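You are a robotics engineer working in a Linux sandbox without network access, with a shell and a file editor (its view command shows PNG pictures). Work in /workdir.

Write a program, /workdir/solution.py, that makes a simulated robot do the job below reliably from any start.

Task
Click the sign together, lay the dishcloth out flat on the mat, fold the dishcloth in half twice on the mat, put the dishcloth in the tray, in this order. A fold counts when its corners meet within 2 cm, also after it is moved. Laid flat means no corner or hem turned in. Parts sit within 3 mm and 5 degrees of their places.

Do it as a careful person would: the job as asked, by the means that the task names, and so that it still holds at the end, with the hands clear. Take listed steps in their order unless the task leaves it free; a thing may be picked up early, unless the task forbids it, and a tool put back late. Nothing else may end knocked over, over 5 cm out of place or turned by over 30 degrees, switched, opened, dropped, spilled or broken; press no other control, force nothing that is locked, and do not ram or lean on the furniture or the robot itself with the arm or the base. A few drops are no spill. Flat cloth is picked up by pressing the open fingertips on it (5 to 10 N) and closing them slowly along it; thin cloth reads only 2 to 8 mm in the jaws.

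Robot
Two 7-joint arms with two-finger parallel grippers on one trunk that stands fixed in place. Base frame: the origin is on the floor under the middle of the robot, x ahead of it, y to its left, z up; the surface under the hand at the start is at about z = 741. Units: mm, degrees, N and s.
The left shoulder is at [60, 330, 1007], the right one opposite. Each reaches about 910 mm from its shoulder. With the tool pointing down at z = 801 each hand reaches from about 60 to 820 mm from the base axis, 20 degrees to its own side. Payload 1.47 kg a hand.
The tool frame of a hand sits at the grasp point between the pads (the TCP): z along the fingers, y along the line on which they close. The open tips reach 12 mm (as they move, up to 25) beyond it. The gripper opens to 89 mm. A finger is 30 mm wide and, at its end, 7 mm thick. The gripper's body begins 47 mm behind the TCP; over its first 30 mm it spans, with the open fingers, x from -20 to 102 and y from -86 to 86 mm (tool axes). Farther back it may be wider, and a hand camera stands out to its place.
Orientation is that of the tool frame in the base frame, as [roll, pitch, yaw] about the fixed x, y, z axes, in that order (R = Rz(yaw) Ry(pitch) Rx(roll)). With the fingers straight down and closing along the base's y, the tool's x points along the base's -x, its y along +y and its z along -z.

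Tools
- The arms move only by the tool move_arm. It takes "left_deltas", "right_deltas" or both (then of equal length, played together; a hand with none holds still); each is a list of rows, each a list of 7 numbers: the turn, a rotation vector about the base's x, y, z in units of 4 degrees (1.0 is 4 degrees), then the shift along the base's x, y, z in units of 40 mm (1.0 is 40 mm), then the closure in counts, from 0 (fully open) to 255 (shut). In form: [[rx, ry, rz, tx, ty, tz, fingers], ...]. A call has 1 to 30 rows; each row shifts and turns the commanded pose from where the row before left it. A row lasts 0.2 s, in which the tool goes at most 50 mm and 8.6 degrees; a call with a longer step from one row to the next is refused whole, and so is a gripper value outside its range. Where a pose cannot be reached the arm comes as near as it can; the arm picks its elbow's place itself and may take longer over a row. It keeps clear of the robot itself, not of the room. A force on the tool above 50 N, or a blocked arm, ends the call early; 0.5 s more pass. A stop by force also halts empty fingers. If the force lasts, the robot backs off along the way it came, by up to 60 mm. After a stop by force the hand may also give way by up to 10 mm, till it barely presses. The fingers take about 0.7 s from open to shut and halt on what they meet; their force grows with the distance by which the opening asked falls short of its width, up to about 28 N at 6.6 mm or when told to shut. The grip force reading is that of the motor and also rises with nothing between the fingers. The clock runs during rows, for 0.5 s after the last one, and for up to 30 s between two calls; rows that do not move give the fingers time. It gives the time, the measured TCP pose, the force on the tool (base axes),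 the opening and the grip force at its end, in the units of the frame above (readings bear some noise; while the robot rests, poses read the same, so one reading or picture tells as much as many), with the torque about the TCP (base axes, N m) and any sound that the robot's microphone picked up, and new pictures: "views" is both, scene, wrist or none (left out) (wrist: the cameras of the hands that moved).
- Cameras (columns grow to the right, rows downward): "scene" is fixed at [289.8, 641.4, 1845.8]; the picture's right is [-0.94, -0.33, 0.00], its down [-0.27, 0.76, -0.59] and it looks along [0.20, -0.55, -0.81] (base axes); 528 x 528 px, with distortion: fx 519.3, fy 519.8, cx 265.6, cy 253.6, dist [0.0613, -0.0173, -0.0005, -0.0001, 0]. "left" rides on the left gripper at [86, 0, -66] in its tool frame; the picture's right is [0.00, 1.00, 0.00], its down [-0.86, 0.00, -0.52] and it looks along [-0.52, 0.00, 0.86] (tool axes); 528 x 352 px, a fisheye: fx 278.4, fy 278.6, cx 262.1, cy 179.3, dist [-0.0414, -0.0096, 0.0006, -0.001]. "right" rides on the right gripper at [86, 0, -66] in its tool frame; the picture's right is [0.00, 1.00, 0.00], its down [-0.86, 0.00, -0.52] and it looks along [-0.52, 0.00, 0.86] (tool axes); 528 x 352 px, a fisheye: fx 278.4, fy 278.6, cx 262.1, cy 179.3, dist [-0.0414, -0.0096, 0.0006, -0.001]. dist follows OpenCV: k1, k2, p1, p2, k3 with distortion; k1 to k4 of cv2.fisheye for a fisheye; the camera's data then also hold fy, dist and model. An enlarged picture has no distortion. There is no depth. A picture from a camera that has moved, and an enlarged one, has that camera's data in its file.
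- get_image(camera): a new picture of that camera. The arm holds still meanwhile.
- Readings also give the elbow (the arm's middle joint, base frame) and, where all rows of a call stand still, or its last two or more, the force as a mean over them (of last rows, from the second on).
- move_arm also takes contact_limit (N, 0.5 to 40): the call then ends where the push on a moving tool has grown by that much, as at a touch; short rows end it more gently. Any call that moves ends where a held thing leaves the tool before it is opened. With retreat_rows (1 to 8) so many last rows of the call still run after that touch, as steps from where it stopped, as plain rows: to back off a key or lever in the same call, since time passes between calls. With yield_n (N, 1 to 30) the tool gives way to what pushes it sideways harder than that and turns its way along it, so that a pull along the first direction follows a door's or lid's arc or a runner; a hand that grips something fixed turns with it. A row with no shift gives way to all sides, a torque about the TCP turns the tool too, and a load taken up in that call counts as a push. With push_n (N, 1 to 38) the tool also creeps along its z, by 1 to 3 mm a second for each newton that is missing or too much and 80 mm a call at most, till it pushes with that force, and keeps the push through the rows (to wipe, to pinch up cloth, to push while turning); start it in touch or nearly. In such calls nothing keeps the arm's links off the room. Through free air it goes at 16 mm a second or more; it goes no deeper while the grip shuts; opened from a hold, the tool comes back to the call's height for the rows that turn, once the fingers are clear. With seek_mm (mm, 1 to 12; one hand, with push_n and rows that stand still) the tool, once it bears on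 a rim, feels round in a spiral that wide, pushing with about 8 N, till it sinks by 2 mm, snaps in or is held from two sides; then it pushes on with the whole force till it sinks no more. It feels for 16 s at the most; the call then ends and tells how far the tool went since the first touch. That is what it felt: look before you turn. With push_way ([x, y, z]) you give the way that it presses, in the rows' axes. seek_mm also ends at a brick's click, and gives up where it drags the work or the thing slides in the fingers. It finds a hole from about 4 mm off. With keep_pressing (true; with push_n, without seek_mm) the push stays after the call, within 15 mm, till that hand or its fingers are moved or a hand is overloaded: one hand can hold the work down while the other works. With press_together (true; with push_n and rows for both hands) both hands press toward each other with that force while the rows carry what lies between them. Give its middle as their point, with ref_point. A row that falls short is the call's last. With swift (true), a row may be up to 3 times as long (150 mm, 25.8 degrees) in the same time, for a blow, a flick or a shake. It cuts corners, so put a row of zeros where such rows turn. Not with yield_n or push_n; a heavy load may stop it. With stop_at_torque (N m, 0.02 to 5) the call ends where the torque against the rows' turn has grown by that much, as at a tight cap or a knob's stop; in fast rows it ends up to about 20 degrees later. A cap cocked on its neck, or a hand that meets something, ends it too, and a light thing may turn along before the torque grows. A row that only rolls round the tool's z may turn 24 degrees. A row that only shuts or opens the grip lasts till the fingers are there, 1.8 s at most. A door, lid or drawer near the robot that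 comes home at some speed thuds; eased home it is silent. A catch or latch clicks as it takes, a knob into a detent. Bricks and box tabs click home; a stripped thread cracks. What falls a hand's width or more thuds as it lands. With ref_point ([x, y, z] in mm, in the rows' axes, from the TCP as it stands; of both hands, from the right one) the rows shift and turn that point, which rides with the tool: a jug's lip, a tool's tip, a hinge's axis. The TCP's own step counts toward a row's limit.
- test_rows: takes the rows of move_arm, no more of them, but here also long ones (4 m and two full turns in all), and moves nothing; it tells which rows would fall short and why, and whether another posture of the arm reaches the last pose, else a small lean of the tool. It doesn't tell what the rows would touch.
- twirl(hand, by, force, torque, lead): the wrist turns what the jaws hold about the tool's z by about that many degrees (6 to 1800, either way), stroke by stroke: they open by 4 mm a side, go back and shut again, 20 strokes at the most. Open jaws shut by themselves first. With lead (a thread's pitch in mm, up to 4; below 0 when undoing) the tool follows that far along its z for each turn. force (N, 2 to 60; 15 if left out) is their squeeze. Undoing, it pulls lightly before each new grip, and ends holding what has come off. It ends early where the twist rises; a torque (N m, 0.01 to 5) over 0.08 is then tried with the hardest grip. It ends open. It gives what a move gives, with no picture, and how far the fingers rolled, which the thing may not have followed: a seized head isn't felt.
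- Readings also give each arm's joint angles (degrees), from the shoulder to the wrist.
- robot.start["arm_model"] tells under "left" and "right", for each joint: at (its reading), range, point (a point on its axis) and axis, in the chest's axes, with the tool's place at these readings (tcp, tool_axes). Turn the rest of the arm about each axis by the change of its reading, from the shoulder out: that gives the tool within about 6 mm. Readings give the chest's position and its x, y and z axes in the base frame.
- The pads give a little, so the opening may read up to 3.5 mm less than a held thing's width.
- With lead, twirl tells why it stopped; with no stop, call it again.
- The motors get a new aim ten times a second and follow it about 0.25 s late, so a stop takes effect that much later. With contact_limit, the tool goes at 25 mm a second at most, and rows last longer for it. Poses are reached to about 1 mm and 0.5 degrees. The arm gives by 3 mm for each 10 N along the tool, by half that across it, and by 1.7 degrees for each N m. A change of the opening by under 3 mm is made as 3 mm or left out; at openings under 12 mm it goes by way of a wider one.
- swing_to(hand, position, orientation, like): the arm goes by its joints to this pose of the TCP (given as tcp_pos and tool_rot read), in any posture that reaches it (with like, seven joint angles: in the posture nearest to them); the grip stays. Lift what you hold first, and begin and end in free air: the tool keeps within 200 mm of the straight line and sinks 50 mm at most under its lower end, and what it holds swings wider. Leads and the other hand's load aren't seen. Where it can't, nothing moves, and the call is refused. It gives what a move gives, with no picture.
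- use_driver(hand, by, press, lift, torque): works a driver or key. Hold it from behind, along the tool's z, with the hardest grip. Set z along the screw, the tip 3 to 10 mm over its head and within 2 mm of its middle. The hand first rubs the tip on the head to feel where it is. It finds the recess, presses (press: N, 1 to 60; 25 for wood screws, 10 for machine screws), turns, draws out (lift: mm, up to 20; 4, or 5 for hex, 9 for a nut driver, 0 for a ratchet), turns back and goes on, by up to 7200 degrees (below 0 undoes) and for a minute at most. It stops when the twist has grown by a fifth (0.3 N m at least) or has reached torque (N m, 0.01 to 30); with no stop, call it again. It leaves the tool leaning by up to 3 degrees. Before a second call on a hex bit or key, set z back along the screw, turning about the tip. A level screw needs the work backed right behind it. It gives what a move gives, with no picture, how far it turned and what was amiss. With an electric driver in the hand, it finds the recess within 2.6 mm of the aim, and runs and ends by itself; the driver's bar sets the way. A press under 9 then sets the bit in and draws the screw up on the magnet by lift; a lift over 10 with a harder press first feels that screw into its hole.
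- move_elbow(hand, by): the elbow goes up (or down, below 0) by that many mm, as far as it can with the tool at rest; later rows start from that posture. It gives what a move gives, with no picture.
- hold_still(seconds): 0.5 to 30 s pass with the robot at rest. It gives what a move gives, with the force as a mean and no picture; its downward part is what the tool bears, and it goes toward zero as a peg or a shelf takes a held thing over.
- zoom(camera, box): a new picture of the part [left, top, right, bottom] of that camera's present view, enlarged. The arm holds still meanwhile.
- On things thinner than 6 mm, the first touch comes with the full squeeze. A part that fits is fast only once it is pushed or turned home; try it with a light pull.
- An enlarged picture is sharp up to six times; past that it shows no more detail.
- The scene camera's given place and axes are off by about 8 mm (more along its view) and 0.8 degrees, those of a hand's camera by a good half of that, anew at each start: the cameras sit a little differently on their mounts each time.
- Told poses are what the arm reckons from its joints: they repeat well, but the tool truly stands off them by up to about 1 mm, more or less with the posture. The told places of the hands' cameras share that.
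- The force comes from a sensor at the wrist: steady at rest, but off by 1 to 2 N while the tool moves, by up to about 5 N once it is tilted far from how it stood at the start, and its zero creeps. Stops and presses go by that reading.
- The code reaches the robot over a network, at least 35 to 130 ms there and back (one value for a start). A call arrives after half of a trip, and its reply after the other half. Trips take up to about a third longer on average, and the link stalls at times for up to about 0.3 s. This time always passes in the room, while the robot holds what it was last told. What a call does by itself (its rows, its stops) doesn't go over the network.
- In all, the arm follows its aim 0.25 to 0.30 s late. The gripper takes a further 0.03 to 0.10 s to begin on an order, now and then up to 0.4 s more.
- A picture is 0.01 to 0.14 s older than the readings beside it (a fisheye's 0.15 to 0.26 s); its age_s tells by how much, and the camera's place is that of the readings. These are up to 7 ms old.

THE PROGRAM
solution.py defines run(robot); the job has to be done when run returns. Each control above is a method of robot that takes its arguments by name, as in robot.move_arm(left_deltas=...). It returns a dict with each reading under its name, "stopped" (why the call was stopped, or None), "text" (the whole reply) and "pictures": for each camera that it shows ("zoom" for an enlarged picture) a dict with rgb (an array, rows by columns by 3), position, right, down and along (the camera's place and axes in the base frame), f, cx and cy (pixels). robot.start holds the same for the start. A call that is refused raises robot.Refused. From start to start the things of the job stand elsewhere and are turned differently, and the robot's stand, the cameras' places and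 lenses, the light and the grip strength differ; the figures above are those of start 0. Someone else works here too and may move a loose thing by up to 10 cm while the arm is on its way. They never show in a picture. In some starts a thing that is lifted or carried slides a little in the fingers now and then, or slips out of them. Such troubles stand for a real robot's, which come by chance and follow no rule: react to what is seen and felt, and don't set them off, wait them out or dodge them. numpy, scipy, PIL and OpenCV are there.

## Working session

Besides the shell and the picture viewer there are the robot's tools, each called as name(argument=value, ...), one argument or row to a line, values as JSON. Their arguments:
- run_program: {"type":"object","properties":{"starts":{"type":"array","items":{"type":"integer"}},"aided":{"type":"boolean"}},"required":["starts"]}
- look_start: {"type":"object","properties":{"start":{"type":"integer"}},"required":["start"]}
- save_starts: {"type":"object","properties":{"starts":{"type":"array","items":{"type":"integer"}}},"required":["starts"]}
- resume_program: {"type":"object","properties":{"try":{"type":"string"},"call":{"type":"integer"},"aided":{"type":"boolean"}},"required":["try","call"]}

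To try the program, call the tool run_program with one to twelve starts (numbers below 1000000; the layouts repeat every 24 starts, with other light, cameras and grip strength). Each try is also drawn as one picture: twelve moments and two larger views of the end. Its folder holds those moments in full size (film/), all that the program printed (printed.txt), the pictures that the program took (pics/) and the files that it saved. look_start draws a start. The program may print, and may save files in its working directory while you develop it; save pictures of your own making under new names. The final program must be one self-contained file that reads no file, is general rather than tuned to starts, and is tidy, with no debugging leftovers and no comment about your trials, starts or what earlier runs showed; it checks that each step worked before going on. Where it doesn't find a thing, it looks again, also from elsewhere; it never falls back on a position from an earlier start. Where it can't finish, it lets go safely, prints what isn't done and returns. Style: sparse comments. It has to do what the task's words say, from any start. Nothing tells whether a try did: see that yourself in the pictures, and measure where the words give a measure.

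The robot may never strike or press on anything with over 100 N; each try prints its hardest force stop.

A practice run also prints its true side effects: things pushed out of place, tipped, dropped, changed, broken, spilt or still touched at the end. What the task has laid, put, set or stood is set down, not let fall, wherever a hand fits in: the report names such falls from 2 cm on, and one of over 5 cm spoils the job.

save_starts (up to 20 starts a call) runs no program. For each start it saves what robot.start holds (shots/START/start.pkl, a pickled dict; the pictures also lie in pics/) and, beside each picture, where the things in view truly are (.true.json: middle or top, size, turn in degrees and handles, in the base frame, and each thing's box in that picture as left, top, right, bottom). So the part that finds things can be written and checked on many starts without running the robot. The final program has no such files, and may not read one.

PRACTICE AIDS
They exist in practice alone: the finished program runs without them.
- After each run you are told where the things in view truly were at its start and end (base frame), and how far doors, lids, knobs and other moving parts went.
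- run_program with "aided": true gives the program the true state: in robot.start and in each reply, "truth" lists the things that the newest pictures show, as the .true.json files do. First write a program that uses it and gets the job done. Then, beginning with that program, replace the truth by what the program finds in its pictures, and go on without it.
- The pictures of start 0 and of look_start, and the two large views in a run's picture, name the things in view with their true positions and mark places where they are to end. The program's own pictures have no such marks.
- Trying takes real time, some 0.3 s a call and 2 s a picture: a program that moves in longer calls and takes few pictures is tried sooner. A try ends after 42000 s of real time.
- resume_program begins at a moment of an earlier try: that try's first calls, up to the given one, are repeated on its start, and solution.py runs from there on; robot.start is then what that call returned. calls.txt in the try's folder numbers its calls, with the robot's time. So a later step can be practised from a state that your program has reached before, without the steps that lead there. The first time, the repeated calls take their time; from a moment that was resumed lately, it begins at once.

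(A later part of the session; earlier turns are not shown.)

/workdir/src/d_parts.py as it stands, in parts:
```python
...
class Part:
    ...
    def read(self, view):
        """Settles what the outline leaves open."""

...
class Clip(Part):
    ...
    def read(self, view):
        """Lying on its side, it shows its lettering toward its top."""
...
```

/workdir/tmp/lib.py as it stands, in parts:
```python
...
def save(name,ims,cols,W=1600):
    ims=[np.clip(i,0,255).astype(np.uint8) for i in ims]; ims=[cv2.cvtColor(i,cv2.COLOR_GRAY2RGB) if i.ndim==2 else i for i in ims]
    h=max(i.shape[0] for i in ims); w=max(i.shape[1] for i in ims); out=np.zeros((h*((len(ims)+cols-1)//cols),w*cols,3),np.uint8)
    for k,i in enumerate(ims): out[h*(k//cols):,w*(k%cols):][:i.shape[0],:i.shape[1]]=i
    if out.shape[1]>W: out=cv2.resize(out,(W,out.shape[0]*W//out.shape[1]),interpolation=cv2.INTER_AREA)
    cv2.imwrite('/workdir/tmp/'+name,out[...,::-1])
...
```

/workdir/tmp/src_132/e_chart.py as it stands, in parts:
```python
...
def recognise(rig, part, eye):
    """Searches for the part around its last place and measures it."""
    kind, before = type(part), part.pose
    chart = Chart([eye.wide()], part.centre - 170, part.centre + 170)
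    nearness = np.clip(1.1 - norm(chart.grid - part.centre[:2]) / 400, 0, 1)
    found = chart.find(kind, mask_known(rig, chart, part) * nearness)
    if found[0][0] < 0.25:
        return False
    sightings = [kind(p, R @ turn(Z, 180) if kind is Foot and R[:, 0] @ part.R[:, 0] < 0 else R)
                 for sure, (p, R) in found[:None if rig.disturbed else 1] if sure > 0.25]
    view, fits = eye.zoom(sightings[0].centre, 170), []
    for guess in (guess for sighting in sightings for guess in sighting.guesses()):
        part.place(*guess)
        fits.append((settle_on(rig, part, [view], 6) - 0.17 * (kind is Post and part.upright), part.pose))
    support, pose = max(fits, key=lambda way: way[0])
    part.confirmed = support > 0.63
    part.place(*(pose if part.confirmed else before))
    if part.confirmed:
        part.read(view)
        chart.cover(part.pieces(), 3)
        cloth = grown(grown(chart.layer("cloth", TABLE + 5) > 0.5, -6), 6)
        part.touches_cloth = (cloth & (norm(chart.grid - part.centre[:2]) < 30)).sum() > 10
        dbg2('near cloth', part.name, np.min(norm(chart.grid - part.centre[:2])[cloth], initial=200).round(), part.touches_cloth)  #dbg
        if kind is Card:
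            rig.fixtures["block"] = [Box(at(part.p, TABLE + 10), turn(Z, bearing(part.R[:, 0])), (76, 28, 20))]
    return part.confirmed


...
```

run_program(
  starts=[72,73,75,76,77,78,79,80,81,82,83,92],
  aided=true,
)

```text
start 72: the program ran to its end; ended at 392 s after 245 calls; force stops 0; side effects: none; picture: runs/133_start72/film.png
truly, at the start (base frame, mm): card frame middle [678.0, -317.0, 769.0], turned -164.0 degrees; offer card middle [693.0, 149.0, 778.0], turned -87.0 degrees; header clip middle [689.0, 272.0, 755.0], turned 82.0 degrees; sign post middle [685.0, -209.0, 749.0], turned 176.0 degrees; sign post middle [670.0, -111.0, 749.0], turned 98.0 degrees; dishcloth middle [458.0, 253.0, 739.0], its own corners [[316.0, 462.0, 741.0], [273.0, 199.0, 674.0], [592.0, 52.0, 742.0], [691.0, 315.0, 741.0]], 100% lying open; mat top [490.0, -100.0, 741.0], turned -90.0 degrees; show tray top [545.0, -543.0, 744.0], turned -80.0 degrees
truly, at the end (base frame, mm): card frame middle [678.0, -317.0, 769.0], turned -164.0 degrees; offer card middle [622.0, -68.0, 742.0], turned -92.0 degrees; header clip middle [689.0, 272.0, 755.0], turned 82.0 degrees; sign post middle [685.0, -209.0, 749.0], turned 176.0 degrees; sign post middle [672.0, -113.0, 749.0], turned 6.0 degrees; dishcloth middle [458.0, 253.0, 739.0], its own corners [[316.0, 462.0, 741.0], [273.0, 199.0, 674.0], [592.0, 52.0, 742.0], [691.0, 315.0, 741.0]], 100% lying open; mat top [490.0, -100.0, 741.0], turned -90.0 degrees; show tray top [545.0, -543.0, 744.0], turned -80.0 degrees; sign foot middle [715.0, 0.0, 752.0], turned -90.0 degrees; card block middle [691.0, 149.0, 750.0], turned -87.0 degrees; leaflet middle [909.0, 17.0, 873.0], turned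 -90.0 degrees; tray middle [545.0, -543.0, 771.0], turned -80.0 degrees
card [509.0, -121.0, 742.0] -93.0 90
push 3 0 0 w 45.2 47.9 [515.0, -121.0, 742.0] 90
card [520.0, -124.0, 742.0] -93.0 90
push 8 0 0 w 48.3 48.3 [582.0, -64.0, 742.0] 90
card [582.0, -64.0, 742.0] -93.0 90
push 15 0 0 w 71.1 47.6 [589.0, -64.0, 742.0] 90
card [589.0, -64.0, 742.0] -93.0 90
push 25 0 0 w 54.4 47.9 [593.0, -65.0, 742.0] 90
card [597.0, -66.0, 742.0] -92.0 90
push 8 20 0 w 63.6 59.2 [599.0, -67.0, 767.0] 90
card [599.0, -67.0, 742.0] -93.0 90
push 8 0 1 w 49.0 49.0 [612.0, -68.0, 742.0] 90
card [612.0, -68.0, 742.0] -92.0 90
push 15 0 -1 w 71.7 47.6 [622.0, -68.0, 742.0] 90

start 73: the program ran to its end; ended at 954 s after 642 calls; force stops 0; side effects: none; picture: runs/133_start73/film.png
truly, at the start (base frame, mm): card frame middle [697.0, -111.0, 769.0], turned 155.0 degrees; offer card middle [720.0, 269.0, 778.0], turned -76.0 degrees; header clip middle [720.0, 394.0, 755.0], turned -136.0 degrees; sign post middle [685.0, 221.0, 750.0], turned -93.0 degrees; sign post middle [765.0, 160.0, 749.0], turned -97.0 degrees; dishcloth middle [477.0, 346.0, 741.0], its own corners [[274.0, 496.0, 736.0], [271.0, 214.0, 738.0], [672.0, 204.0, 741.0], [676.0, 479.0, 741.0]], 100% lying open; mat top [490.0, 0.0, 741.0], turned -90.0 degrees; show tray top [533.0, -393.0, 744.0], turned -91.0 degrees; card block middle [718.0, 269.0, 750.0], turned -76.0 degrees; tray middle [533.0, -393.0, 771.0], turned -91.0 degrees; sign foot middle [715.0, 100.0, 752.0], turned -90.0 degrees
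truly, at the end (base frame, mm): card frame middle [715.0, 99.0, 842.0], turned -89.0 degrees; offer card middle [715.0, 99.0, 860.0], turned 91.0 degrees; header clip middle [787.0, 126.0, 746.0], turned -92.0 degrees; sign post middle [716.0, 131.0, 790.0], turned -154.0 degrees; sign post middle [715.0, 67.0, 790.0], turned -160.0 degrees; dishcloth middle [404.0, 347.0, 729.0], its own corners [[286.0, 495.0, 645.0], [284.0, 216.0, 640.0], [587.0, 204.0, 742.0], [591.0, 482.0, 741.0]], 81% lying open; mat top [490.0, 0.0, 741.0], turned -90.0 degrees; show tray top [533.0, -393.0, 744.0], turned -91.0 degrees; tray middle [533.0, -393.0, 771.0], turned -91.0 degrees
Trying again: the post slipped out of the fingers.
Trying again: the post was not gripped.
Trying again: the frame slipped out of the fingers.
Trying again: the clip slipped out of the fingers.
STOPPED the clip was not found 636

start 75: the program ran to its end; ended at 1047 s after 670 calls; force stops 0; side effects: none; picture: runs/133_start75/film.png
truly, at the start (base frame, mm): card frame middle [620.0, -316.0, 769.0], turned -156.0 degrees; offer card middle [679.0, 106.0, 778.0], turned -88.0 degrees; header clip middle [637.0, 122.0, 755.0], turned -90.0 degrees; sign post middle [657.0, -143.0, 749.0], turned 165.0 degrees; sign post middle [663.0, -226.0, 749.0], turned -94.0 degrees; dishcloth middle [408.0, 213.0, 740.0], its own corners [[218.0, 345.0, 702.0], [217.0, 64.0, 725.0], [614.0, 87.0, 741.0], [593.0, 368.0, 741.0]], 100% lying open; mat top [440.0, -150.0, 741.0], turned -90.0 degrees; show tray top [544.0, -545.0, 744.0], turned -101.0 degrees; card block middle [677.0, 106.0, 750.0], turned -88.0 degrees; sign foot middle [665.0, -50.0, 752.0], turned -90.0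 degrees; leaflet middle [838.0, -18.0, 873.0], turned -98.0 degrees
truly, at the end (base frame, mm): card frame middle [665.0, -50.0, 842.0], turned 90.0 degrees; offer card middle [664.0, -50.0, 860.0], turned -90.0 degrees; header clip middle [663.0, -50.0, 895.0], turned -90.0 degrees; sign post middle [665.0, -18.0, 790.0], turned -149.0 degrees; sign post middle [665.0, -82.0, 790.0], turned -149.0 degrees; dishcloth middle [337.0, 213.0, 723.0], its own corners [[234.0, 344.0, 611.0], [235.0, 65.0, 629.0], [527.0, 88.0, 741.0], [505.0, 369.0, 741.0]], 77% lying open; mat top [440.0, -150.0, 741.0], turned -90.0 degrees; show tray top [544.0, -545.0, 744.0], turned -101.0 degrees; tray middle [544.0, -545.0, 771.0], turned -101.0 degrees
Trying again: the post slipped out of the fingers.
Trying again: the frame slipped out of the fingers.
Trying again: the clip slipped out of the fingers.
SIGN OK 668

start 76: the program ran to its end; ended at 418 s after 280 calls; force stops 0; side effects: none; picture: runs/133_start76/film.png
truly, at the start (base frame, mm): card frame middle [619.0, -209.0, 769.0], turned 18.0 degrees; offer card middle [644.0, 78.0, 778.0], turned -92.0 degrees; header clip middle [706.0, 148.0, 755.0], turned 96.0 degrees; sign post middle [659.0, -328.0, 749.0], turned 115.0 degrees; sign post middle [742.0, -320.0, 749.0], turned -153.0 degrees; dishcloth middle [402.0, 270.0, 739.0], its own corners [[249.0, 472.0, 741.0], [223.0, 204.0, 671.0], [547.0, 77.0, 742.0], [631.0, 345.0, 741.0]], 100% lying open; mat top [440.0, -150.0, 741.0], turned -90.0 degrees; show tray top [490.0, -585.0, 744.0], turned -92.0 degrees
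truly, at the end (base frame, mm): card frame middle [619.0, -209.0, 769.0], turned 18.0 degrees; offer card middle [644.0, 78.0, 778.0], turned -92.0 degrees; header clip middle [706.0, 148.0, 755.0], turned 96.0 degrees; sign post middle [665.0, -18.0, 790.0], turned 171.0 degrees; sign post middle [652.0, -62.0, 789.0], turned -168.0 degrees; dishcloth middle [332.0, 269.0, 722.0], its own corners [[242.0, 464.0, 662.0], [232.0, 202.0, 583.0], [461.0, 76.0, 742.0], [544.0, 345.0, 741.0]], 77% lying open; mat top [440.0, -150.0, 741.0], turned -90.0 degrees; show tray top [490.0, -585.0, 744.0], turned -92.0 degrees; tray middle [490.0, -585.0, 771.0], turned -92.0 degrees
Trying again: the post slipped out of the fingers.
STOPPED the post was not found 278

start 77: the program ran to its end; ended at 1028 s after 689 calls; force stops 0; side effects: none; picture: runs/133_start77/film.png
truly, at the start (base frame, mm): card frame middle [683.0, -55.0, 768.0], turned -178.0 degrees; offer card middle [697.0, 162.0, 778.0], turned -103.0 degrees; header clip middle [634.0, 251.0, 755.0], turned 95.0 degrees; sign post middle [738.0, -223.0, 749.0], turned 125.0 degrees; sign post middle [677.0, -166.0, 749.0], turned -86.0 degrees; dishcloth middle [400.0, 307.0, 739.0], its own corners [[221.0, 406.0, 675.0], [227.0, 132.0, 738.0], [622.0, 213.0, 741.0], [561.0, 488.0, 741.0]], 100% lying open; mat top [440.0, -50.0, 741.0], turned -90.0 degrees; show tray top [524.0, -487.0, 744.0], turned -81.0 degrees; sign foot middle [665.0, 50.0, 752.0], turned -90.0 degrees; card block middle [696.0, 162.0, 750.0], turned -103.0 degrees; tray middle [524.0, -487.0, 771.0], turned -81.0 degrees
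truly, at the end (base frame, mm): card frame middle [664.0, 49.0, 842.0], turned 90.0 degrees; offer card middle [663.0, 48.0, 860.0], turned 90.0 degrees; header clip middle [662.0, 48.0, 895.0], turned 90.0 degrees; sign post middle [665.0, 17.0, 790.0], turned -179.0 degrees; sign post middle [664.0, 81.0, 790.0], turned 111.0 degrees; dishcloth middle [332.0, 308.0, 722.0], its own corners [[234.0, 407.0, 589.0], [236.0, 136.0, 644.0], [536.0, 212.0, 741.0], [476.0, 488.0, 741.0]], 76% lying open; mat top [440.0, -50.0, 741.0], turned -90.0 degrees; show tray top [524.0, -487.0, 744.0], turned -81.0 degrees; tray middle [524.0, -487.0, 771.0], turned -81.0 degrees
Trying again: the post was not gripped.
Trying again: the post slipped out of the fingers.
Trying again: the frame slipped out of the fingers.
Trying again: the clip slipped out of the fingers.
SIGN OK 686

start 78: the program ran to its end; ended at 570 s after 377 calls; force stops 0; side effects: none; picture: runs/133_start78/film.png
truly, at the start (base frame, mm): card frame middle [730.0, -184.0, 768.0], turned 11.0 degrees; offer card middle [705.0, 273.0, 778.0], turned -88.0 degrees; header clip middle [632.0, 271.0, 755.0], turned 58.0 degrees; sign post middle [732.0, 163.0, 749.0], turned -108.0 degrees; sign post middle [698.0, 32.0, 749.0], turned -12.0 degrees; dishcloth middle [421.0, 375.0, 740.0], its own corners [[241.0, 553.0, 741.0], [213.0, 275.0, 709.0], [593.0, 205.0, 742.0], [638.0, 483.0, 741.0]], 100% lying open; mat top [440.0, 50.0, 741.0], turned -90.0 degrees; show tray top [475.0, -394.0, 744.0], turned -90.0 degrees; tray middle [475.0, -394.0, 771.0], turned -90.0 degrees; sign foot middle [665.0, 150.0, 752.0], turned -90.0 degrees; card block middle [703.0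, 273.0, 750.0], turned -88.0 degrees
truly, at the end (base frame, mm): card frame middle [678.0, 250.0, 759.0], turned 165.0 degrees; offer card middle [706.0, 275.0, 778.0], turned -87.0 degrees; header clip middle [609.0, 292.0, 748.0], turned 68.0 degrees; sign post middle [665.0, 181.0, 790.0], turned -28.0 degrees; sign post middle [664.0, 117.0, 790.0], turned -161.0 degrees; dishcloth middle [421.0, 375.0, 740.0], its own corners [[241.0, 553.0, 741.0], [213.0, 275.0, 709.0], [593.0, 205.0, 742.0], [638.0, 483.0, 741.0]], 100% lying open; mat top [440.0, 50.0, 741.0], turned -90.0 degrees; show tray top [475.0, -394.0, 744.0], turned -90.0 degrees; tray middle [475.0, -394.0, 771.0], turned -90.0 degrees
Trying again: the post slipped out of the fingers.
Trying again: the right hand did not arrive: out of reach.
Trying again: the frame is not seen in the fingers.
Trying again: no hand can get at the frame.
Trying again: no hand can get at the frame.
Trying again: no hand can get at the frame.
Trying again: no hand can get at the frame.
Trying again: no hand can get at the frame.
Trying again: no hand can get at the frame.
Trying again: no hand can get at the frame.
Trying again: no hand can get at the frame.
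Trying again: no hand can get at the frame.
Trying again: no hand can get at the frame.
Trying again: no hand can get at the frame.
STOPPED the frame could not be fitted 375

start 79: the program ran to its end; ended at 652 s after 413 calls; force stops 0; side effects: none; picture: runs/133_start79/film.png
truly, at the start (base frame, mm): card frame middle [712.0, -244.0, 768.0], turned 175.0 degrees; offer card middle [581.0, 219.0, 778.0], turned -60.0 degrees; header clip middle [592.0, 334.0, 755.0], turned -137.0 degrees; sign post middle [651.0, -147.0, 749.0], turned -98.0 degrees; sign post middle [597.0, -94.0, 749.0], turned 95.0 degrees; dishcloth middle [361.0, 337.0, 739.0], its own corners [[212.0, 542.0, 741.0], [173.0, 276.0, 679.0], [502.0, 141.0, 742.0], [592.0, 407.0, 741.0]], 100% lying open; mat top [390.0, -50.0, 741.0], turned -90.0 degrees; show tray top [499.0, -434.0, 744.0], turned -95.0 degrees; card block middle [579.0, 218.0, 750.0], turned -60.0 degrees; sign foot middle [615.0, 50.0, 752.0], turned -90.0 degrees; leaflet middle [812.0, 90.0, 873.0], turned -90.0 degrees
truly, at the end (base frame, mm): card frame middle [733.0, 137.0, 790.0], turned -38.0 degrees; offer card middle [581.0, 219.0, 778.0], turned -60.0 degrees; header clip middle [522.0, 323.0, 755.0], turned -164.0 degrees; sign post middle [615.0, 18.0, 790.0], turned 144.0 degrees; sign post middle [615.0, 82.0, 790.0], turned 42.0 degrees; dishcloth middle [290.0, 336.0, 726.0], its own corners [[191.0, 537.0, 678.0], [184.0, 273.0, 593.0], [418.0, 141.0, 742.0], [507.0, 408.0, 741.0]], 80% lying open; mat top [390.0, -50.0, 741.0], turned -90.0 degrees; show tray top [499.0, -434.0, 744.0], turned -95.0 degrees; tray middle [499.0, -434.0, 771.0], turned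 -95.0 degrees
Trying again: the post slipped out of the fingers.
Trying again: the post was not gripped.
Trying again: the frame slipped out of the fingers.
Trying again: the right arm was stopped: stopped (right hand): the held thing left the tool; the commanded pose is now the measured one.
Trying again: the frame slipped out of the fingers.
STOPPED the frame was not found 411

start 80: the program ran to its end; ended at 784 s after 499 calls; force stops 0; side effects: none; picture: runs/133_start80/film.png
truly, at the start (base frame, mm): card frame middle [684.0, -127.0, 768.0], turned -114.0 degrees; offer card middle [679.0, 257.0, 778.0], turned -88.0 degrees; header clip middle [702.0, 403.0, 755.0], turned 6.0 degrees; sign post middle [610.0, 261.0, 749.0], turned -27.0 degrees; sign post middle [803.0, -183.0, 749.0], turned 130.0 degrees; dishcloth middle [409.0, 314.0, 740.0], its own corners [[273.0, 526.0, 741.0], [222.0, 265.0, 677.0], [545.0, 121.0, 742.0], [633.0, 347.0, 741.0]], 97% lying open; mat top [440.0, 0.0, 741.0], turned -90.0 degrees; show tray top [522.0, -421.0, 744.0], turned -87.0 degrees; card block middle [677.0, 256.0, 750.0], turned -88.0 degrees; sign foot middle [665.0, 100.0, 752.0], turned -90.0 degrees; tray middle [522.0, -421.0, 771.0], turned -87.0 degrees
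truly, at the end (base frame, mm): card frame middle [660.0, 195.0, 786.0], turned -96.0 degrees; offer card middle [679.0, 257.0, 778.0], turned -88.0 degrees; header clip middle [702.0, 403.0, 755.0], turned 6.0 degrees; sign post middle [665.0, 132.0, 790.0], turned 159.0 degrees; sign post middle [665.0, 68.0, 790.0], turned 171.0 degrees; dishcloth middle [339.0, 315.0, 726.0], its own corners [[234.0, 527.0, 694.0], [233.0, 266.0, 590.0], [457.0, 115.0, 742.0], [557.0, 370.0, 741.0]], 80% lying open; mat top [440.0, 0.0, 741.0], turned -90.0 degrees; show tray top [522.0, -421.0, 744.0], turned -87.0 degrees; tray middle [522.0, -421.0, 771.0], turned -87.0 degrees
Trying again: the post slipped out of the fingers.
Trying again: the frame slipped out of the fingers.
STOPPED the frame was not found 497

start 81: the program ran to its end; ended at 994 s after 666 calls; force stops 0; side effects: none; picture: runs/133_start81/film.png
truly, at the start (base frame, mm): card frame middle [617.0, -348.0, 769.0], turned 26.0 degrees; offer card middle [626.0, 85.0, 778.0], turned -78.0 degrees; header clip middle [719.0, 137.0, 755.0], turned -104.0 degrees; sign post middle [661.0, -264.0, 749.0], turned -124.0 degrees; sign post middle [740.0, -372.0, 749.0], turned -28.0 degrees; dishcloth middle [470.0, 277.0, 741.0], its own corners [[259.0, 416.0, 741.0], [270.0, 134.0, 741.0], [672.0, 145.0, 741.0], [661.0, 426.0, 741.0]], 100% lying open; mat top [440.0, -150.0, 741.0], turned -90.0 degrees; show tray top [560.0, -562.0, 744.0], turned -90.0 degrees; card block middle [625.0, 85.0, 750.0], turned -78.0 degrees; sign foot middle [665.0, -50.0, 752.0], turned -90.0 degrees; leaflet middle [859.0, -50.0, 873.0], turned -90.0 degrees
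truly, at the end (base frame, mm): card frame middle [665.0, -51.0, 842.0], turned 90.0 degrees; offer card middle [665.0, -52.0, 860.0], turned -90.0 degrees; header clip middle [665.0, -53.0, 895.0], turned -90.0 degrees; sign post middle [664.0, -19.0, 790.0], turned 125.0 degrees; sign post middle [665.0, -83.0, 790.0], turned 136.0 degrees; dishcloth middle [389.0, 278.0, 737.0], its own corners [[227.0, 415.0, 681.0], [234.0, 134.0, 691.0], [588.0, 148.0, 741.0], [576.0, 429.0, 741.0]], 94% lying open; mat top [440.0, -150.0, 741.0], turned -90.0 degrees; show tray top [560.0, -562.0, 744.0], turned -90.0 degrees; tray middle [560.0, -562.0, 772.0], turned -90.0 degrees
Trying again: the post slipped out of the fingers.
Trying again: the post has been moved.
Trying again: the frame slipped out of the fingers.
Trying again: the card has been moved.
Trying again: the clip slipped out of the fingers.
SIGN OK 663

start 82: the program crashed; ended at 1071 s after 695 calls; force stops 0; side effects: price card is still touched; picture: runs/133_start82/film.png
truly, at the start (base frame, mm): card frame middle [700.0, -240.0, 768.0], turned -79.0 degrees; offer card middle [743.0, 162.0, 778.0], turned -100.0 degrees; header clip middle [721.0, 269.0, 755.0], turned -3.0 degrees; sign post middle [676.0, -98.0, 750.0], turned -20.0 degrees; sign post middle [767.0, -70.0, 749.0], turned 109.0 degrees; dishcloth middle [461.0, 312.0, 740.0], its own corners [[267.0, 431.0, 698.0], [274.0, 153.0, 736.0], [673.0, 198.0, 741.0], [637.0, 477.0, 741.0]], 100% lying open; mat top [490.0, -50.0, 741.0], turned -90.0 degrees; show tray top [592.0, -472.0, 744.0], turned -91.0 degrees; sign foot middle [715.0, 50.0, 752.0], turned -90.0 degrees
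truly, at the end (base frame, mm): card frame middle [716.0, 48.0, 842.0], turned 89.0 degrees; offer card middle [716.0, 98.0, 967.0], turned 90.0 degrees; header clip middle [721.0, 269.0, 755.0], turned -3.0 degrees; sign post middle [715.0, 16.0, 790.0], turned -62.0 degrees; sign post middle [717.0, 80.0, 790.0], turned -48.0 degrees; dishcloth middle [461.0, 312.0, 740.0], its own corners [[267.0, 431.0, 698.0], [274.0, 153.0, 736.0], [673.0, 198.0, 741.0], [637.0, 477.0, 741.0]], 100% lying open; mat top [490.0, -50.0, 741.0], turned -90.0 degrees; show tray top [592.0, -472.0, 744.0], turned -91.0 degrees; sign foot middle [716.0, 48.0, 752.0], turned -91.0 degrees; leaflet middle [909.0, 50.0, 873.0], turned -90.0 degrees; card block middle [741.0, 163.0, 750.0], turned -100.0 degrees
Trying again: the post slipped out of the fingers.
Trying again: the left arm was stopped: stopped (left hand): the held thing left the tool; the commanded pose is now the measured one.
Trying again: the post slipped out of the fingers.
Trying again: the post has been moved.
Trying again: the right arm was stopped: stopped (right hand): the held thing left the tool; the commanded pose is now the measured one.
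Trying again: the post slipped out of the fingers.
Trying again: the right hand did not arrive: stopped in row 5 (right hand): the held thing left the tool; the commanded pose is now the measured one.
Trying again: the post slipped out of the fingers.
Trying again: the frame slipped out of the fingers.
Trying again: the card does not go in.
Trying again: the left hand did not arrive: out of reach.
Trying again: the card is not seen in the fingers.
Trying again: the card is not seen in the fingers.
Trying again: the card is not seen in the fingers.
Trying again: the card is not seen in the fingers.
Trying again: the card is not seen in the fingers.
Trying again: the card is not seen in the fingers.
Trying again: the card is not seen in the fingers.
Trying again: the card is not seen in the fingers.
Trying again: the card is not seen in the fingers.
Trying again: the card is not seen in the fingers.
Trying again: the card is not seen in the fingers.
Trying again: the card is not seen in the fingers.
STOPPED the card could not be fitted 692
Traceback (most recent call last):
  File "solution.py", line 2261, in run
    withdraw(rig)
    ~~~~~~~~^^^^^
  File "solution.py", line 2053, in withdraw
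    put_aside(hand)
    ~~~~~~~~~^^^^^^
  File "solution.py", line 1548, in put_aside
    if not np.isfinite(cost.min()):
                       ~~~~~~~~^^
ValueError: zero-size array to reduction operation minimum which has no identity

start 83: the program ran to its end; ended at 867 s after 563 calls; force stops 0; side effects: none; picture: runs/133_start83/film.png
truly, at the start (base frame, mm): card frame middle [715.0, -44.0, 768.0], turned 104.0 degrees; offer card middle [625.0, 317.0, 778.0], turned -119.0 degrees; header clip middle [758.0, 407.0, 755.0], turned -20.0 degrees; sign post middle [694.0, -169.0, 749.0], turned -71.0 degrees; sign post middle [615.0, 53.0, 750.0], turned -17.0 degrees; dishcloth middle [400.0, 460.0, 739.0], its own corners [[233.0, 651.0, 740.0], [225.0, 379.0, 673.0], [556.0, 276.0, 742.0], [623.0, 549.0, 741.0]], 99% lying open; mat top [440.0, 50.0, 741.0], turned -90.0 degrees; show tray top [565.0, -367.0, 744.0], turned -94.0 degrees; card block middle [623.0, 318.0, 750.0], turned -119.0 degrees; tray middle [565.0, -367.0, 771.0], turned -94.0 degrees; sign foot middle [665.0, 150.0, 752.0], turned -90.0 degrees
truly, at the end (base frame, mm): card frame middle [440.0, 12.0, 751.0], turned 135.0 degrees; offer card middle [619.0, 321.0, 778.0], turned -123.0 degrees; header clip middle [758.0, 407.0, 755.0], turned -20.0 degrees; sign post middle [664.0, 118.0, 790.0], turned 139.0 degrees; sign post middle [665.0, 182.0, 790.0], turned 172.0 degrees; dishcloth middle [329.0, 457.0, 720.0], its own corners [[244.0, 642.0, 643.0], [232.0, 376.0, 582.0], [467.0, 275.0, 742.0], [533.0, 549.0, 741.0]], 75% lying open; mat top [440.0, 50.0, 741.0], turned -90.0 degrees; show tray top [565.0, -367.0, 744.0], turned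 -94.0 degrees; tray middle [565.0, -367.0, 771.0], turned -94.0 degrees
Trying again: the post slipped out of the fingers.
Trying again: the right arm was stopped: stopped (right hand): the held thing left the tool; the commanded pose is now the measured one.
Trying again: the post slipped out of the fingers.
Trying again: the frame slipped out of the fingers.
STOPPED the frame was not found 561

start 92: the program ran to its end; ended at 847 s after 557 calls; force stops 0; side effects: none; picture: runs/133_start92/film.png
truly, at the start (base frame, mm): card frame middle [681.0, -186.0, 768.0], turned -6.0 degrees; offer card middle [641.0, 204.0, 778.0], turned -94.0 degrees; header clip middle [622.0, 384.0, 755.0], turned 91.0 degrees; sign post middle [790.0, -135.0, 749.0], turned 11.0 degrees; sign post middle [662.0, -80.0, 749.0], turned 113.0 degrees; dishcloth middle [410.0, 331.0, 740.0], its own corners [[216.0, 466.0, 708.0], [216.0, 185.0, 727.0], [615.0, 202.0, 741.0], [599.0, 483.0, 741.0]], 100% lying open; mat top [440.0, -50.0, 741.0], turned -90.0 degrees; show tray top [522.0, -482.0, 744.0], turned -93.0 degrees; sign foot middle [665.0, 50.0, 752.0], turned -90.0 degrees; card block middle [639.0, 204.0, 750.0], turned -94.0 degrees
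truly, at the end (base frame, mm): card frame middle [681.0, -186.0, 768.0], turned -6.0 degrees; offer card middle [642.0, 204.0, 778.0], turned -94.0 degrees; header clip middle [622.0, 384.0, 755.0], turned 91.0 degrees; sign post middle [664.0, 83.0, 790.0], turned 5.0 degrees; sign post middle [650.0, 14.0, 789.0], turned 178.0 degrees; dishcloth middle [341.0, 331.0, 724.0], its own corners [[236.0, 466.0, 619.0], [234.0, 185.0, 633.0], [530.0, 202.0, 741.0], [514.0, 483.0, 741.0]], 77% lying open; mat top [440.0, -50.0, 741.0], turned -90.0 degrees; show tray top [522.0, -482.0, 744.0], turned -93.0 degrees; tray middle [522.0, -482.0, 771.0], turned -93.0 degrees
Trying again: the right arm was stopped: stopped (right hand): the held thing left the tool; the commanded pose is now the measured one.
Trying again: the post slipped out of the fingers.
Trying again: the post was not gripped.
Trying again: the post has been moved.
Trying again: the post was not gripped.
Trying again: the right hand did not arrive: stopped in row 3 (right hand): the held thing left the tool; the commanded pose is now the measured one.
Trying again: the post slipped out of the fingers.
Trying again: the post is not in its place.
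STOPPED the post was not found 555
```

```bash
cd /workdir; cat > lg.sh <<'P'
#!/bin/bash
# lg.sh rundir from to
awk -v a=$2 -v b=$3 '{n=substr($1,2)+0} n>=a&&n<=b' runs/$1/log.txt | grep -v "^#[0-9]*       *\[" | grep -v "near cloth" | sed 's/the commanded pose is now the measured one//; s/  */ /g' | cut -c1-${4:-150}
P
chmod +x lg.sh; ./lg.sh 133_start83 380 520 | head -40; echo; ./lg.sh 133_start82 520 625 | head -40
```

```text
#380 rec m161 frame False [0.1 0.21 0.15 0.52 0.36 0.36] [464. 38. 750.]
#384 rec m167 frame False [0.47 0.38 0.38 0.17 0.05 0.32] [464. 38. 750.]
#387 rec m167 frame False [] [880. 12. 768.]
#391 rec m167 frame False [] [880. 12. 768.]
#398 rec m170 frame False [0.25 0.25 0.25] [880. 12. 768.]
#411 cover [[-207,599,-1],[-215,327,-68],[116,224,1],[183,497,0]]
#411 cover m0.84 a0.85 yaw -14 at [-42,408] warp 5 err 56
#449 rec m176 frame False [0.08 0.02 0.12 0.42 0.31 0.22] [440. 12. 750.]
#453 rec m182 frame False [0.07 0.02 0.06 0.47 0.23 0.24] [440. 12. 750.]
#457 rec m188 frame False [0.49 0.39 0.32 0.21 0.27 0.13] [440. 12. 750.]
#461 rec m194 frame False [0.16 0.04 0.12 0.46 0.2 0.25] [464. 38. 750.]
#465 rec m200 frame False [0.19 0.07 0.14 0.5 0.35 0.35] [464. 38. 750.]
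#469 rec m206 frame False [0.47 0.37 0.37 0.17 0.06 0.32] [464. 38. 750.]
#473 rec m212 frame False [0.32 0.2 0.16 0.1 0.19 0.1 ] [434. 42. 768.]
#477 rec m218 frame False [0.12 0.03 0.12 0.35 0.23 0.18] [434. 42. 768.]
#481 rec m224 frame False [0.13 0.08 0.09 0.39 0.28 0.21] [434. 42. 768.]
#485 rec m230 frame False [0.14 0.08 0.23 0.4 0.35 0.36] [470. 4. 768.]
#489 rec m236 frame False [0.13 0.04 0.32 0.44 0.39 0.4 ] [470. 4. 768.]
#493 rec m242 frame False [0.19 0.14 0.11 0.47 0.43 0.41] [470. 4. 768.]
#517 rec m248 frame False [0.06 0.18 0.1 0.42 0.32 0.25] [444. 12. 750.]

#522 rec m144 foot True [0.79 0.68 0.61] [715. 50. 753.]
#531 meas m144 card sup 0.07 [717.4 53.4 914.4] d [0. 0. 0.] [0. 0. 0.]
#531 meas m146 card sup 0.11 [717.4 53.4 914.4] d [0. 0. 0.] [0. 0. 0.]
#531 FAILED the card is not seen in the fingers < sight_in click_in click_in mount build_sign
#538 rec m151 foot True [0.79 0.67 0.63] [715. 50. 753.]
#547 meas m151 card sup 0.03 [716.2 55.4 914.7] d [0. 0. 0.] [0. 0. 0.]
#547 meas m153 card sup 0.08 [716.2 55.4 914.7] d [0. 0. 0.] [0. 0. 0.]
#547 FAILED the card is not seen in the fingers < sight_in click_in click_in mount build_sign
#554 rec m158 foot True [0.8 0.7 0.64] [715. 50. 753.]
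#563 meas m158 card sup 0.03 [715.7 56.2 914.4] d [0. 0. 0.] [0. 0. 0.]
#563 meas m160 card sup 0.07 [715.7 56.2 914.4] d [0. 0. 0.] [0. 0. 0.]
#563 FAILED the card is not seen in the fingers < sight_in click_in click_in mount build_sign
#570 rec m165 foot True [0.78 0.68 0.6 ] [715. 50. 753.]
#579 meas m165 card sup 0.04 [716.9 52.1 914.6] d [0. 0. 0.] [0. 0. 0.]
#579 meas m167 card sup 0.08 [716.9 52.1 914.6] d [0. 0. 0.] [0. 0. 0.]
#579 FAILED the card is not seen in the fingers < sight_in click_in click_in mount build_sign
#586 rec m172 foot True [0.8 0.7 0.64] [715. 50. 753.]
#595 meas m172 card sup 0.04 [716.8 51.5 914.2] d [0. 0. 0.] [0. 0. 0.]
#595 meas m174 card sup 0.07 [716.8 51.5 914.2] d [0. 0. 0.] [0. 0. 0.]
#595 FAILED the card is not seen in the fingers < sight_in click_in click_in mount build_sign
#602 rec m179 foot True [0.8 0.71 0.64] [715. 49. 753.]
#611 meas m179 card sup 0.04 [716.6 54.7 914.6] d [0. 0. 0.] [0. 0. 0.]
#611 meas m181 card sup 0.07 [716.6 54.7 914.6] d [0. 0. 0.] [0. 0. 0.]
#611 FAILED the card is not seen in the fingers < sight_in click_in click_in mount build_sign
#618 rec m186 foot True [0.82 0.72 0.65] [716. 49. 753.]
```

```bash
cd /workdir; ./lg.sh 133_start92 90 470 | grep -v " meas .* sup 0.[89]" | head -70
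```

```text
#90 rec m6 card True [0.8 0.8 0.72] [636. 203. 778.]
#94 rec m9 clip True [1. 1. 1.] [621. 383. 755.]
#99 rec m12 frame True [1. 1. 1.] [ 681. -185. 768.]
#103 rec m20 post True [0.44 0.62 1. 1. 0.8 0.7 0.7 0.39] [663. -79. 749.]
#109 rec m28 post True [0.66 1. 1. 0.61 0.57 0.81 0.72 0.72] [ 790. -133. 749.]
#109 PLAN post right True
#125 FAILED the right arm was stopped: stopped (right hand): the arm was blocked (hand on something outside); < swing swing go click_in mount
#130 TESTDROP post [([790.0, -135.0, 749.0], 11.0, 90), ([703.0, -10.0, 776.0], -160.0, 3)] [665,51,740]
#131 FAILED the right arm was stopped: stopped (right hand): the held thing left the tool; < swing go click_in click_in mount
#131 FAILED the post slipped out of the fingers < still_held mount build_sign run <module>
#132 DRAG post right 8.325817572019819 [790,-133,749] [42,-74,0] [[89,32,33],[17,-90,41],[42,-31,-85]]
#146 rec m38 post True [0.56 0.66 1. 0.6 0.81 0.81 0.71 0.48 0.29] [ 806. -150. 749.]
#146 PLAN post right False
#167 rec m48 post True [0.38 0.4 0.7 0.75 0.56 0.58 0.54 0.46 0.42] [705. 53. 749.]
#167 DRAG post right 10.297014268758485 [705,53,749] [0,45,0] [[2,94,34],[100,-2,-1],[0,34,-94]]
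#186 rec m57 post True [0.47 0.63 1. 1. 0.8 0.72 0.74 0.39 0.34] [706. 94. 750.]
#186 DRAG post left 10.083070791082386 [706,94,750] [0,45,0] [[-3,-94,34],[-100,3,-1],[0,-34,-94]]
#197 rec m66 post True [0.44 0.65 1. 1. 0.81 0.68 0.66 0.39 0.29] [708. 134. 750.]
#197 DRAG post right 14.002704214813255 [708,134,750] [-22,39,0] [[2,93,36],[71,-27,66],[71,24,-66]]
#214 rec m75 post True [0.5 0.69 1. 0.64 0.82 0.68 0.69 0.36 0.59] [690. 171. 749.]
#214 PLAN post left False
#220 meas m75 post sup 1.00 [685.1 170.2 749.8] d [-4.9 -1.2 0.4] [-0. -0. -1.8]
#223 FAILED the post was not gripped < pick mount build_sign run <module>
#230 rec m85 post True [0.48 0.54 0.75 0.72 0.91 0.91 0.64 0.49 0.34] [443. -87. 749.]
#230 PLAN post left True
#236 meas m85 post sup 0.00 [442.8 -86.7 748.9] d [0. 0. 0.] [0. 0. 0.]
#236 FAILED the post has been moved < pick mount build_sign run <module>
#241 rec m95 post True [0.65 1. 1. 0.63 0.55 0.82 0.69 0.69 0.75] [690. 171. 749.]
#241 PLAN post left False
#247 meas m95 post sup 1.00 [685.3 170.2 749.8] d [-4.6 -1.2 0.4] [-0. -0. -1.6]
#250 FAILED the post was not gripped < pick mount build_sign run <module>
#255 rec m105 post True [0.5 0.67 0.68 0.75 0.46 0.97 0.62 0.62 0.23] [345. -62. 748.]
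#255 PLAN post left True
#274 meas m106 post sup 0.74 [666.2 82.9 841.5] d [0.7 0.5 1.8] [ 0.2 -0.3 0. ]
#278 post 0 0 left [-0.23 -0.96 9.03] [ 2.2 -2.2 0.2]
#286 pushed [-0.53 -0.46 1.63] [ 1.6 -2.4 0.3]
#298 meas m110 foot sup 0.59 [658.2 50.2 753.2] d [-6.8 -1.2 -0.1] [ 0. 0. -0.7]
#298 check post 0.94 -0.7
#302 rec m121 post True [0.66 1. 1. 0.63 0.52 0.81 0.69 0.69 0.67] [690. 171. 749.]
#302 DRAG post left 6.135202214425537 [690,171,749] [0,45,0] [[-3,-100,0],[-100,3,0],[0,0,-100]]
#313 rec m130 post True [0.52 0.64 1. 1. 0.81 0.75 0.75 0.49 0.42] [690. 214. 749.]
#313 PLAN post left False
#335 rec m140 post True [0.43 0.55 0.99 0.99 0.81 0.66 0.7 0.41 0.42] [442. -86. 748.]
#335 PLAN post right True
#339 meas m140 post sup 0.74 [442.7 -85. 746.6] d [ 1.1 1.3 -1.5] [ 0. -0. 0.7]
#344 FAILED the right hand did not arrive: stopped in row 3 (right hand): the held thing left the tool; < move pick mount build_sign run
#344 FAILED the post slipped out of the fingers < still_held mount build_sign run <module>
#351 rec m150 post True [0.48 0.55 0.91 0.61 0.69 0.7 0.68 0.52 0.38] [431. -89. 749.]
#351 PLAN post right True
#370 meas m151 post sup 0.55 [659.1 19.7 839.3] d [ 1.6 1.4 -0.7] [ 2.2 -4. -0. ]
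#370 meas m153 post sup 0.66 [658.9 20.3 840.7] d [-0.3 0.6 1.4] [ 0.2 -0.6 -0. ]
#372 meas m155 foot sup 0.45 [661.2 50.5 753.1] d [ 2.9 0.3 -0.1] [ 0. -0. -3.8]
#375 post 0 0 left [0.41 0.44 8.73] [0.2 0. 0.9]
#379 pushed [-0.19 0.14 9.13] [ 0.5 0. -0.2]
#382 post 0 1 left [-0.59 0.04 8.03] [ 0.1 -0.1 0.3]
#388 pushed [-2.29 -0.96 -1.77] [ 0.2 0.1 -0.2]
#408 press left [-0.14 -0.13 -2.42] left 0
#417 meas m157 foot sup 0.65 [659.2 49. 753. ] d [-2. -1.5 -0.1] [-0. -0. 3.6]
#417 meas m158 post sup 0.15 [658.4 17. 790. ] d [0. 0. 0.] [0. 0. 0.]
#417 check post 0.15 0.0
#424 meas m160 post sup 0.08 [663.8 18.9 790.2] d [0. 0. 0.] [0. 0. 0.]
#424 check post 0.08 0.0
#424 FAILED the post is not in its place < make_sure mount build_sign run <module>
#452 rec m170 post False [0.24 0.21 0.38 0.41 0.37 0.41 0.41 0.28 0.09] [648. 4. 776.]
#456 rec m179 post False [0.23 0.23 0.22 0.34 0.34 0.34 0.22 0.31 0.06] [648. 4. 776.]
#459 rec m179 post False [] [648. 4. 776.]
#470 cover [[-224,514,-33],[-224,233,-14],[175,250,0],[159,531,0]]
#470 cover m0.82 a0.84 yaw 2 at [-34,378] warp 8 err 16
```

```bash
cd /workdir; cat > ov.sh <<'P'
#!/bin/bash
# ov.sh cols W run:idx ...
cd /workdir; rm -f tmp/a.png; python3 - "$@" <<'Q'
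import sys,cv2,numpy as np
exec(open('tmp/lib.py').read().split('def save')[1].split('def closeups')[0].join(['def save','']))
save('a.png',[cv2.imread('runs/%s/m%03d.jpg'%(a.split(':')[0],int(a.split(':')[1])))[...,::-1] for a in sys.argv[3:]],int(sys.argv[1]),int(sys.argv[2]))
Q
P
chmod +x ov.sh; ./ov.sh 4 1600 133_start83:173 133_start83:182 133_start92:85 133_start92:75 133_start92:153 133_start92:155 133_start92:110 133_start92:140; ./lg.sh 133_start82 440 522 | grep -v " meas .* sup 0.[89]" | head -40
```

```text
#440 card 0 1 left [-0.66 0.22 7.92] [-0.3 -0.2 -0.5]
#444 pushed [-1.46 -0.08 7.82] [-0.4 -0.4 -0.1]
#446 card 0 -1 left [0.74 0.02 7.62] [-0.5 -0.3 -0.3]
#450 pushed [0.44 0.12 7.62] [-0.4 -0.2 0.2]
#453 card 1.3 0 left [0.04 1.32 7.72] [-0.3 -0.4 -0.4]
#457 pushed [-1.16 1.52 7.92] [ 0. -0.6 0.2]
#460 card -1.3 0 left [ 0.54 -1.48 7.92] [-0.3 -0.1 -0.3]
#464 pushed [ 0.04 -1.08 7.92] [-0.3 -0.3 0.3]
#467 card 0 2 left [-1.56 0.52 7.62] [-0.1 0. -0.2]
#471 pushed [-1.46 0.42 7.62] [-0.5 -0.3 -0.2]
#473 card 0 -2 left [1.74 0.02 7.92] [-1. 0. -0.4]
#477 pushed [ 1.44 -0.08 7.72] [-0.5 -0.4 0.1]
#477 FAILED the card does not go in < click_in click_in mount build_sign run
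#484 rec m126 foot True [0.8 0.71 0.62] [715. 50. 753.]
#493 meas m126 card sup 0.41 [713.5 51.2 912.1] d [0.2 0.8 0.2] [0.5 0.2 0.1]
#493 meas m128 card sup 0.47 [713.8 48. 921.4] d [ 0.3 -3.3 9.2] [14.6 -0.2 -0.2]
#497 meas m132 frame sup 0.67 [715.2 49.7 841.7] d [ 0.2 -0.1 -0.4] [-0.1 0.1 0.2]
#499 FAILED the left hand did not arrive: out of reach < move home_in click_in click_in mount
#506 rec m137 foot True [0.81 0.61 0.7 ] [715. 50. 753.]
#515 meas m137 card sup 0.08 [714.2 51. 910.8] d [0. 0. 0.] [0. 0. 0.]
#515 meas m139 card sup 0.08 [714.2 51. 910.8] d [0. 0. 0.] [0. 0. 0.]
#515 FAILED the card is not seen in the fingers < sight_in click_in click_in mount build_sign
#522 rec m144 foot True [0.79 0.68 0.61] [715. 50. 753.]
```

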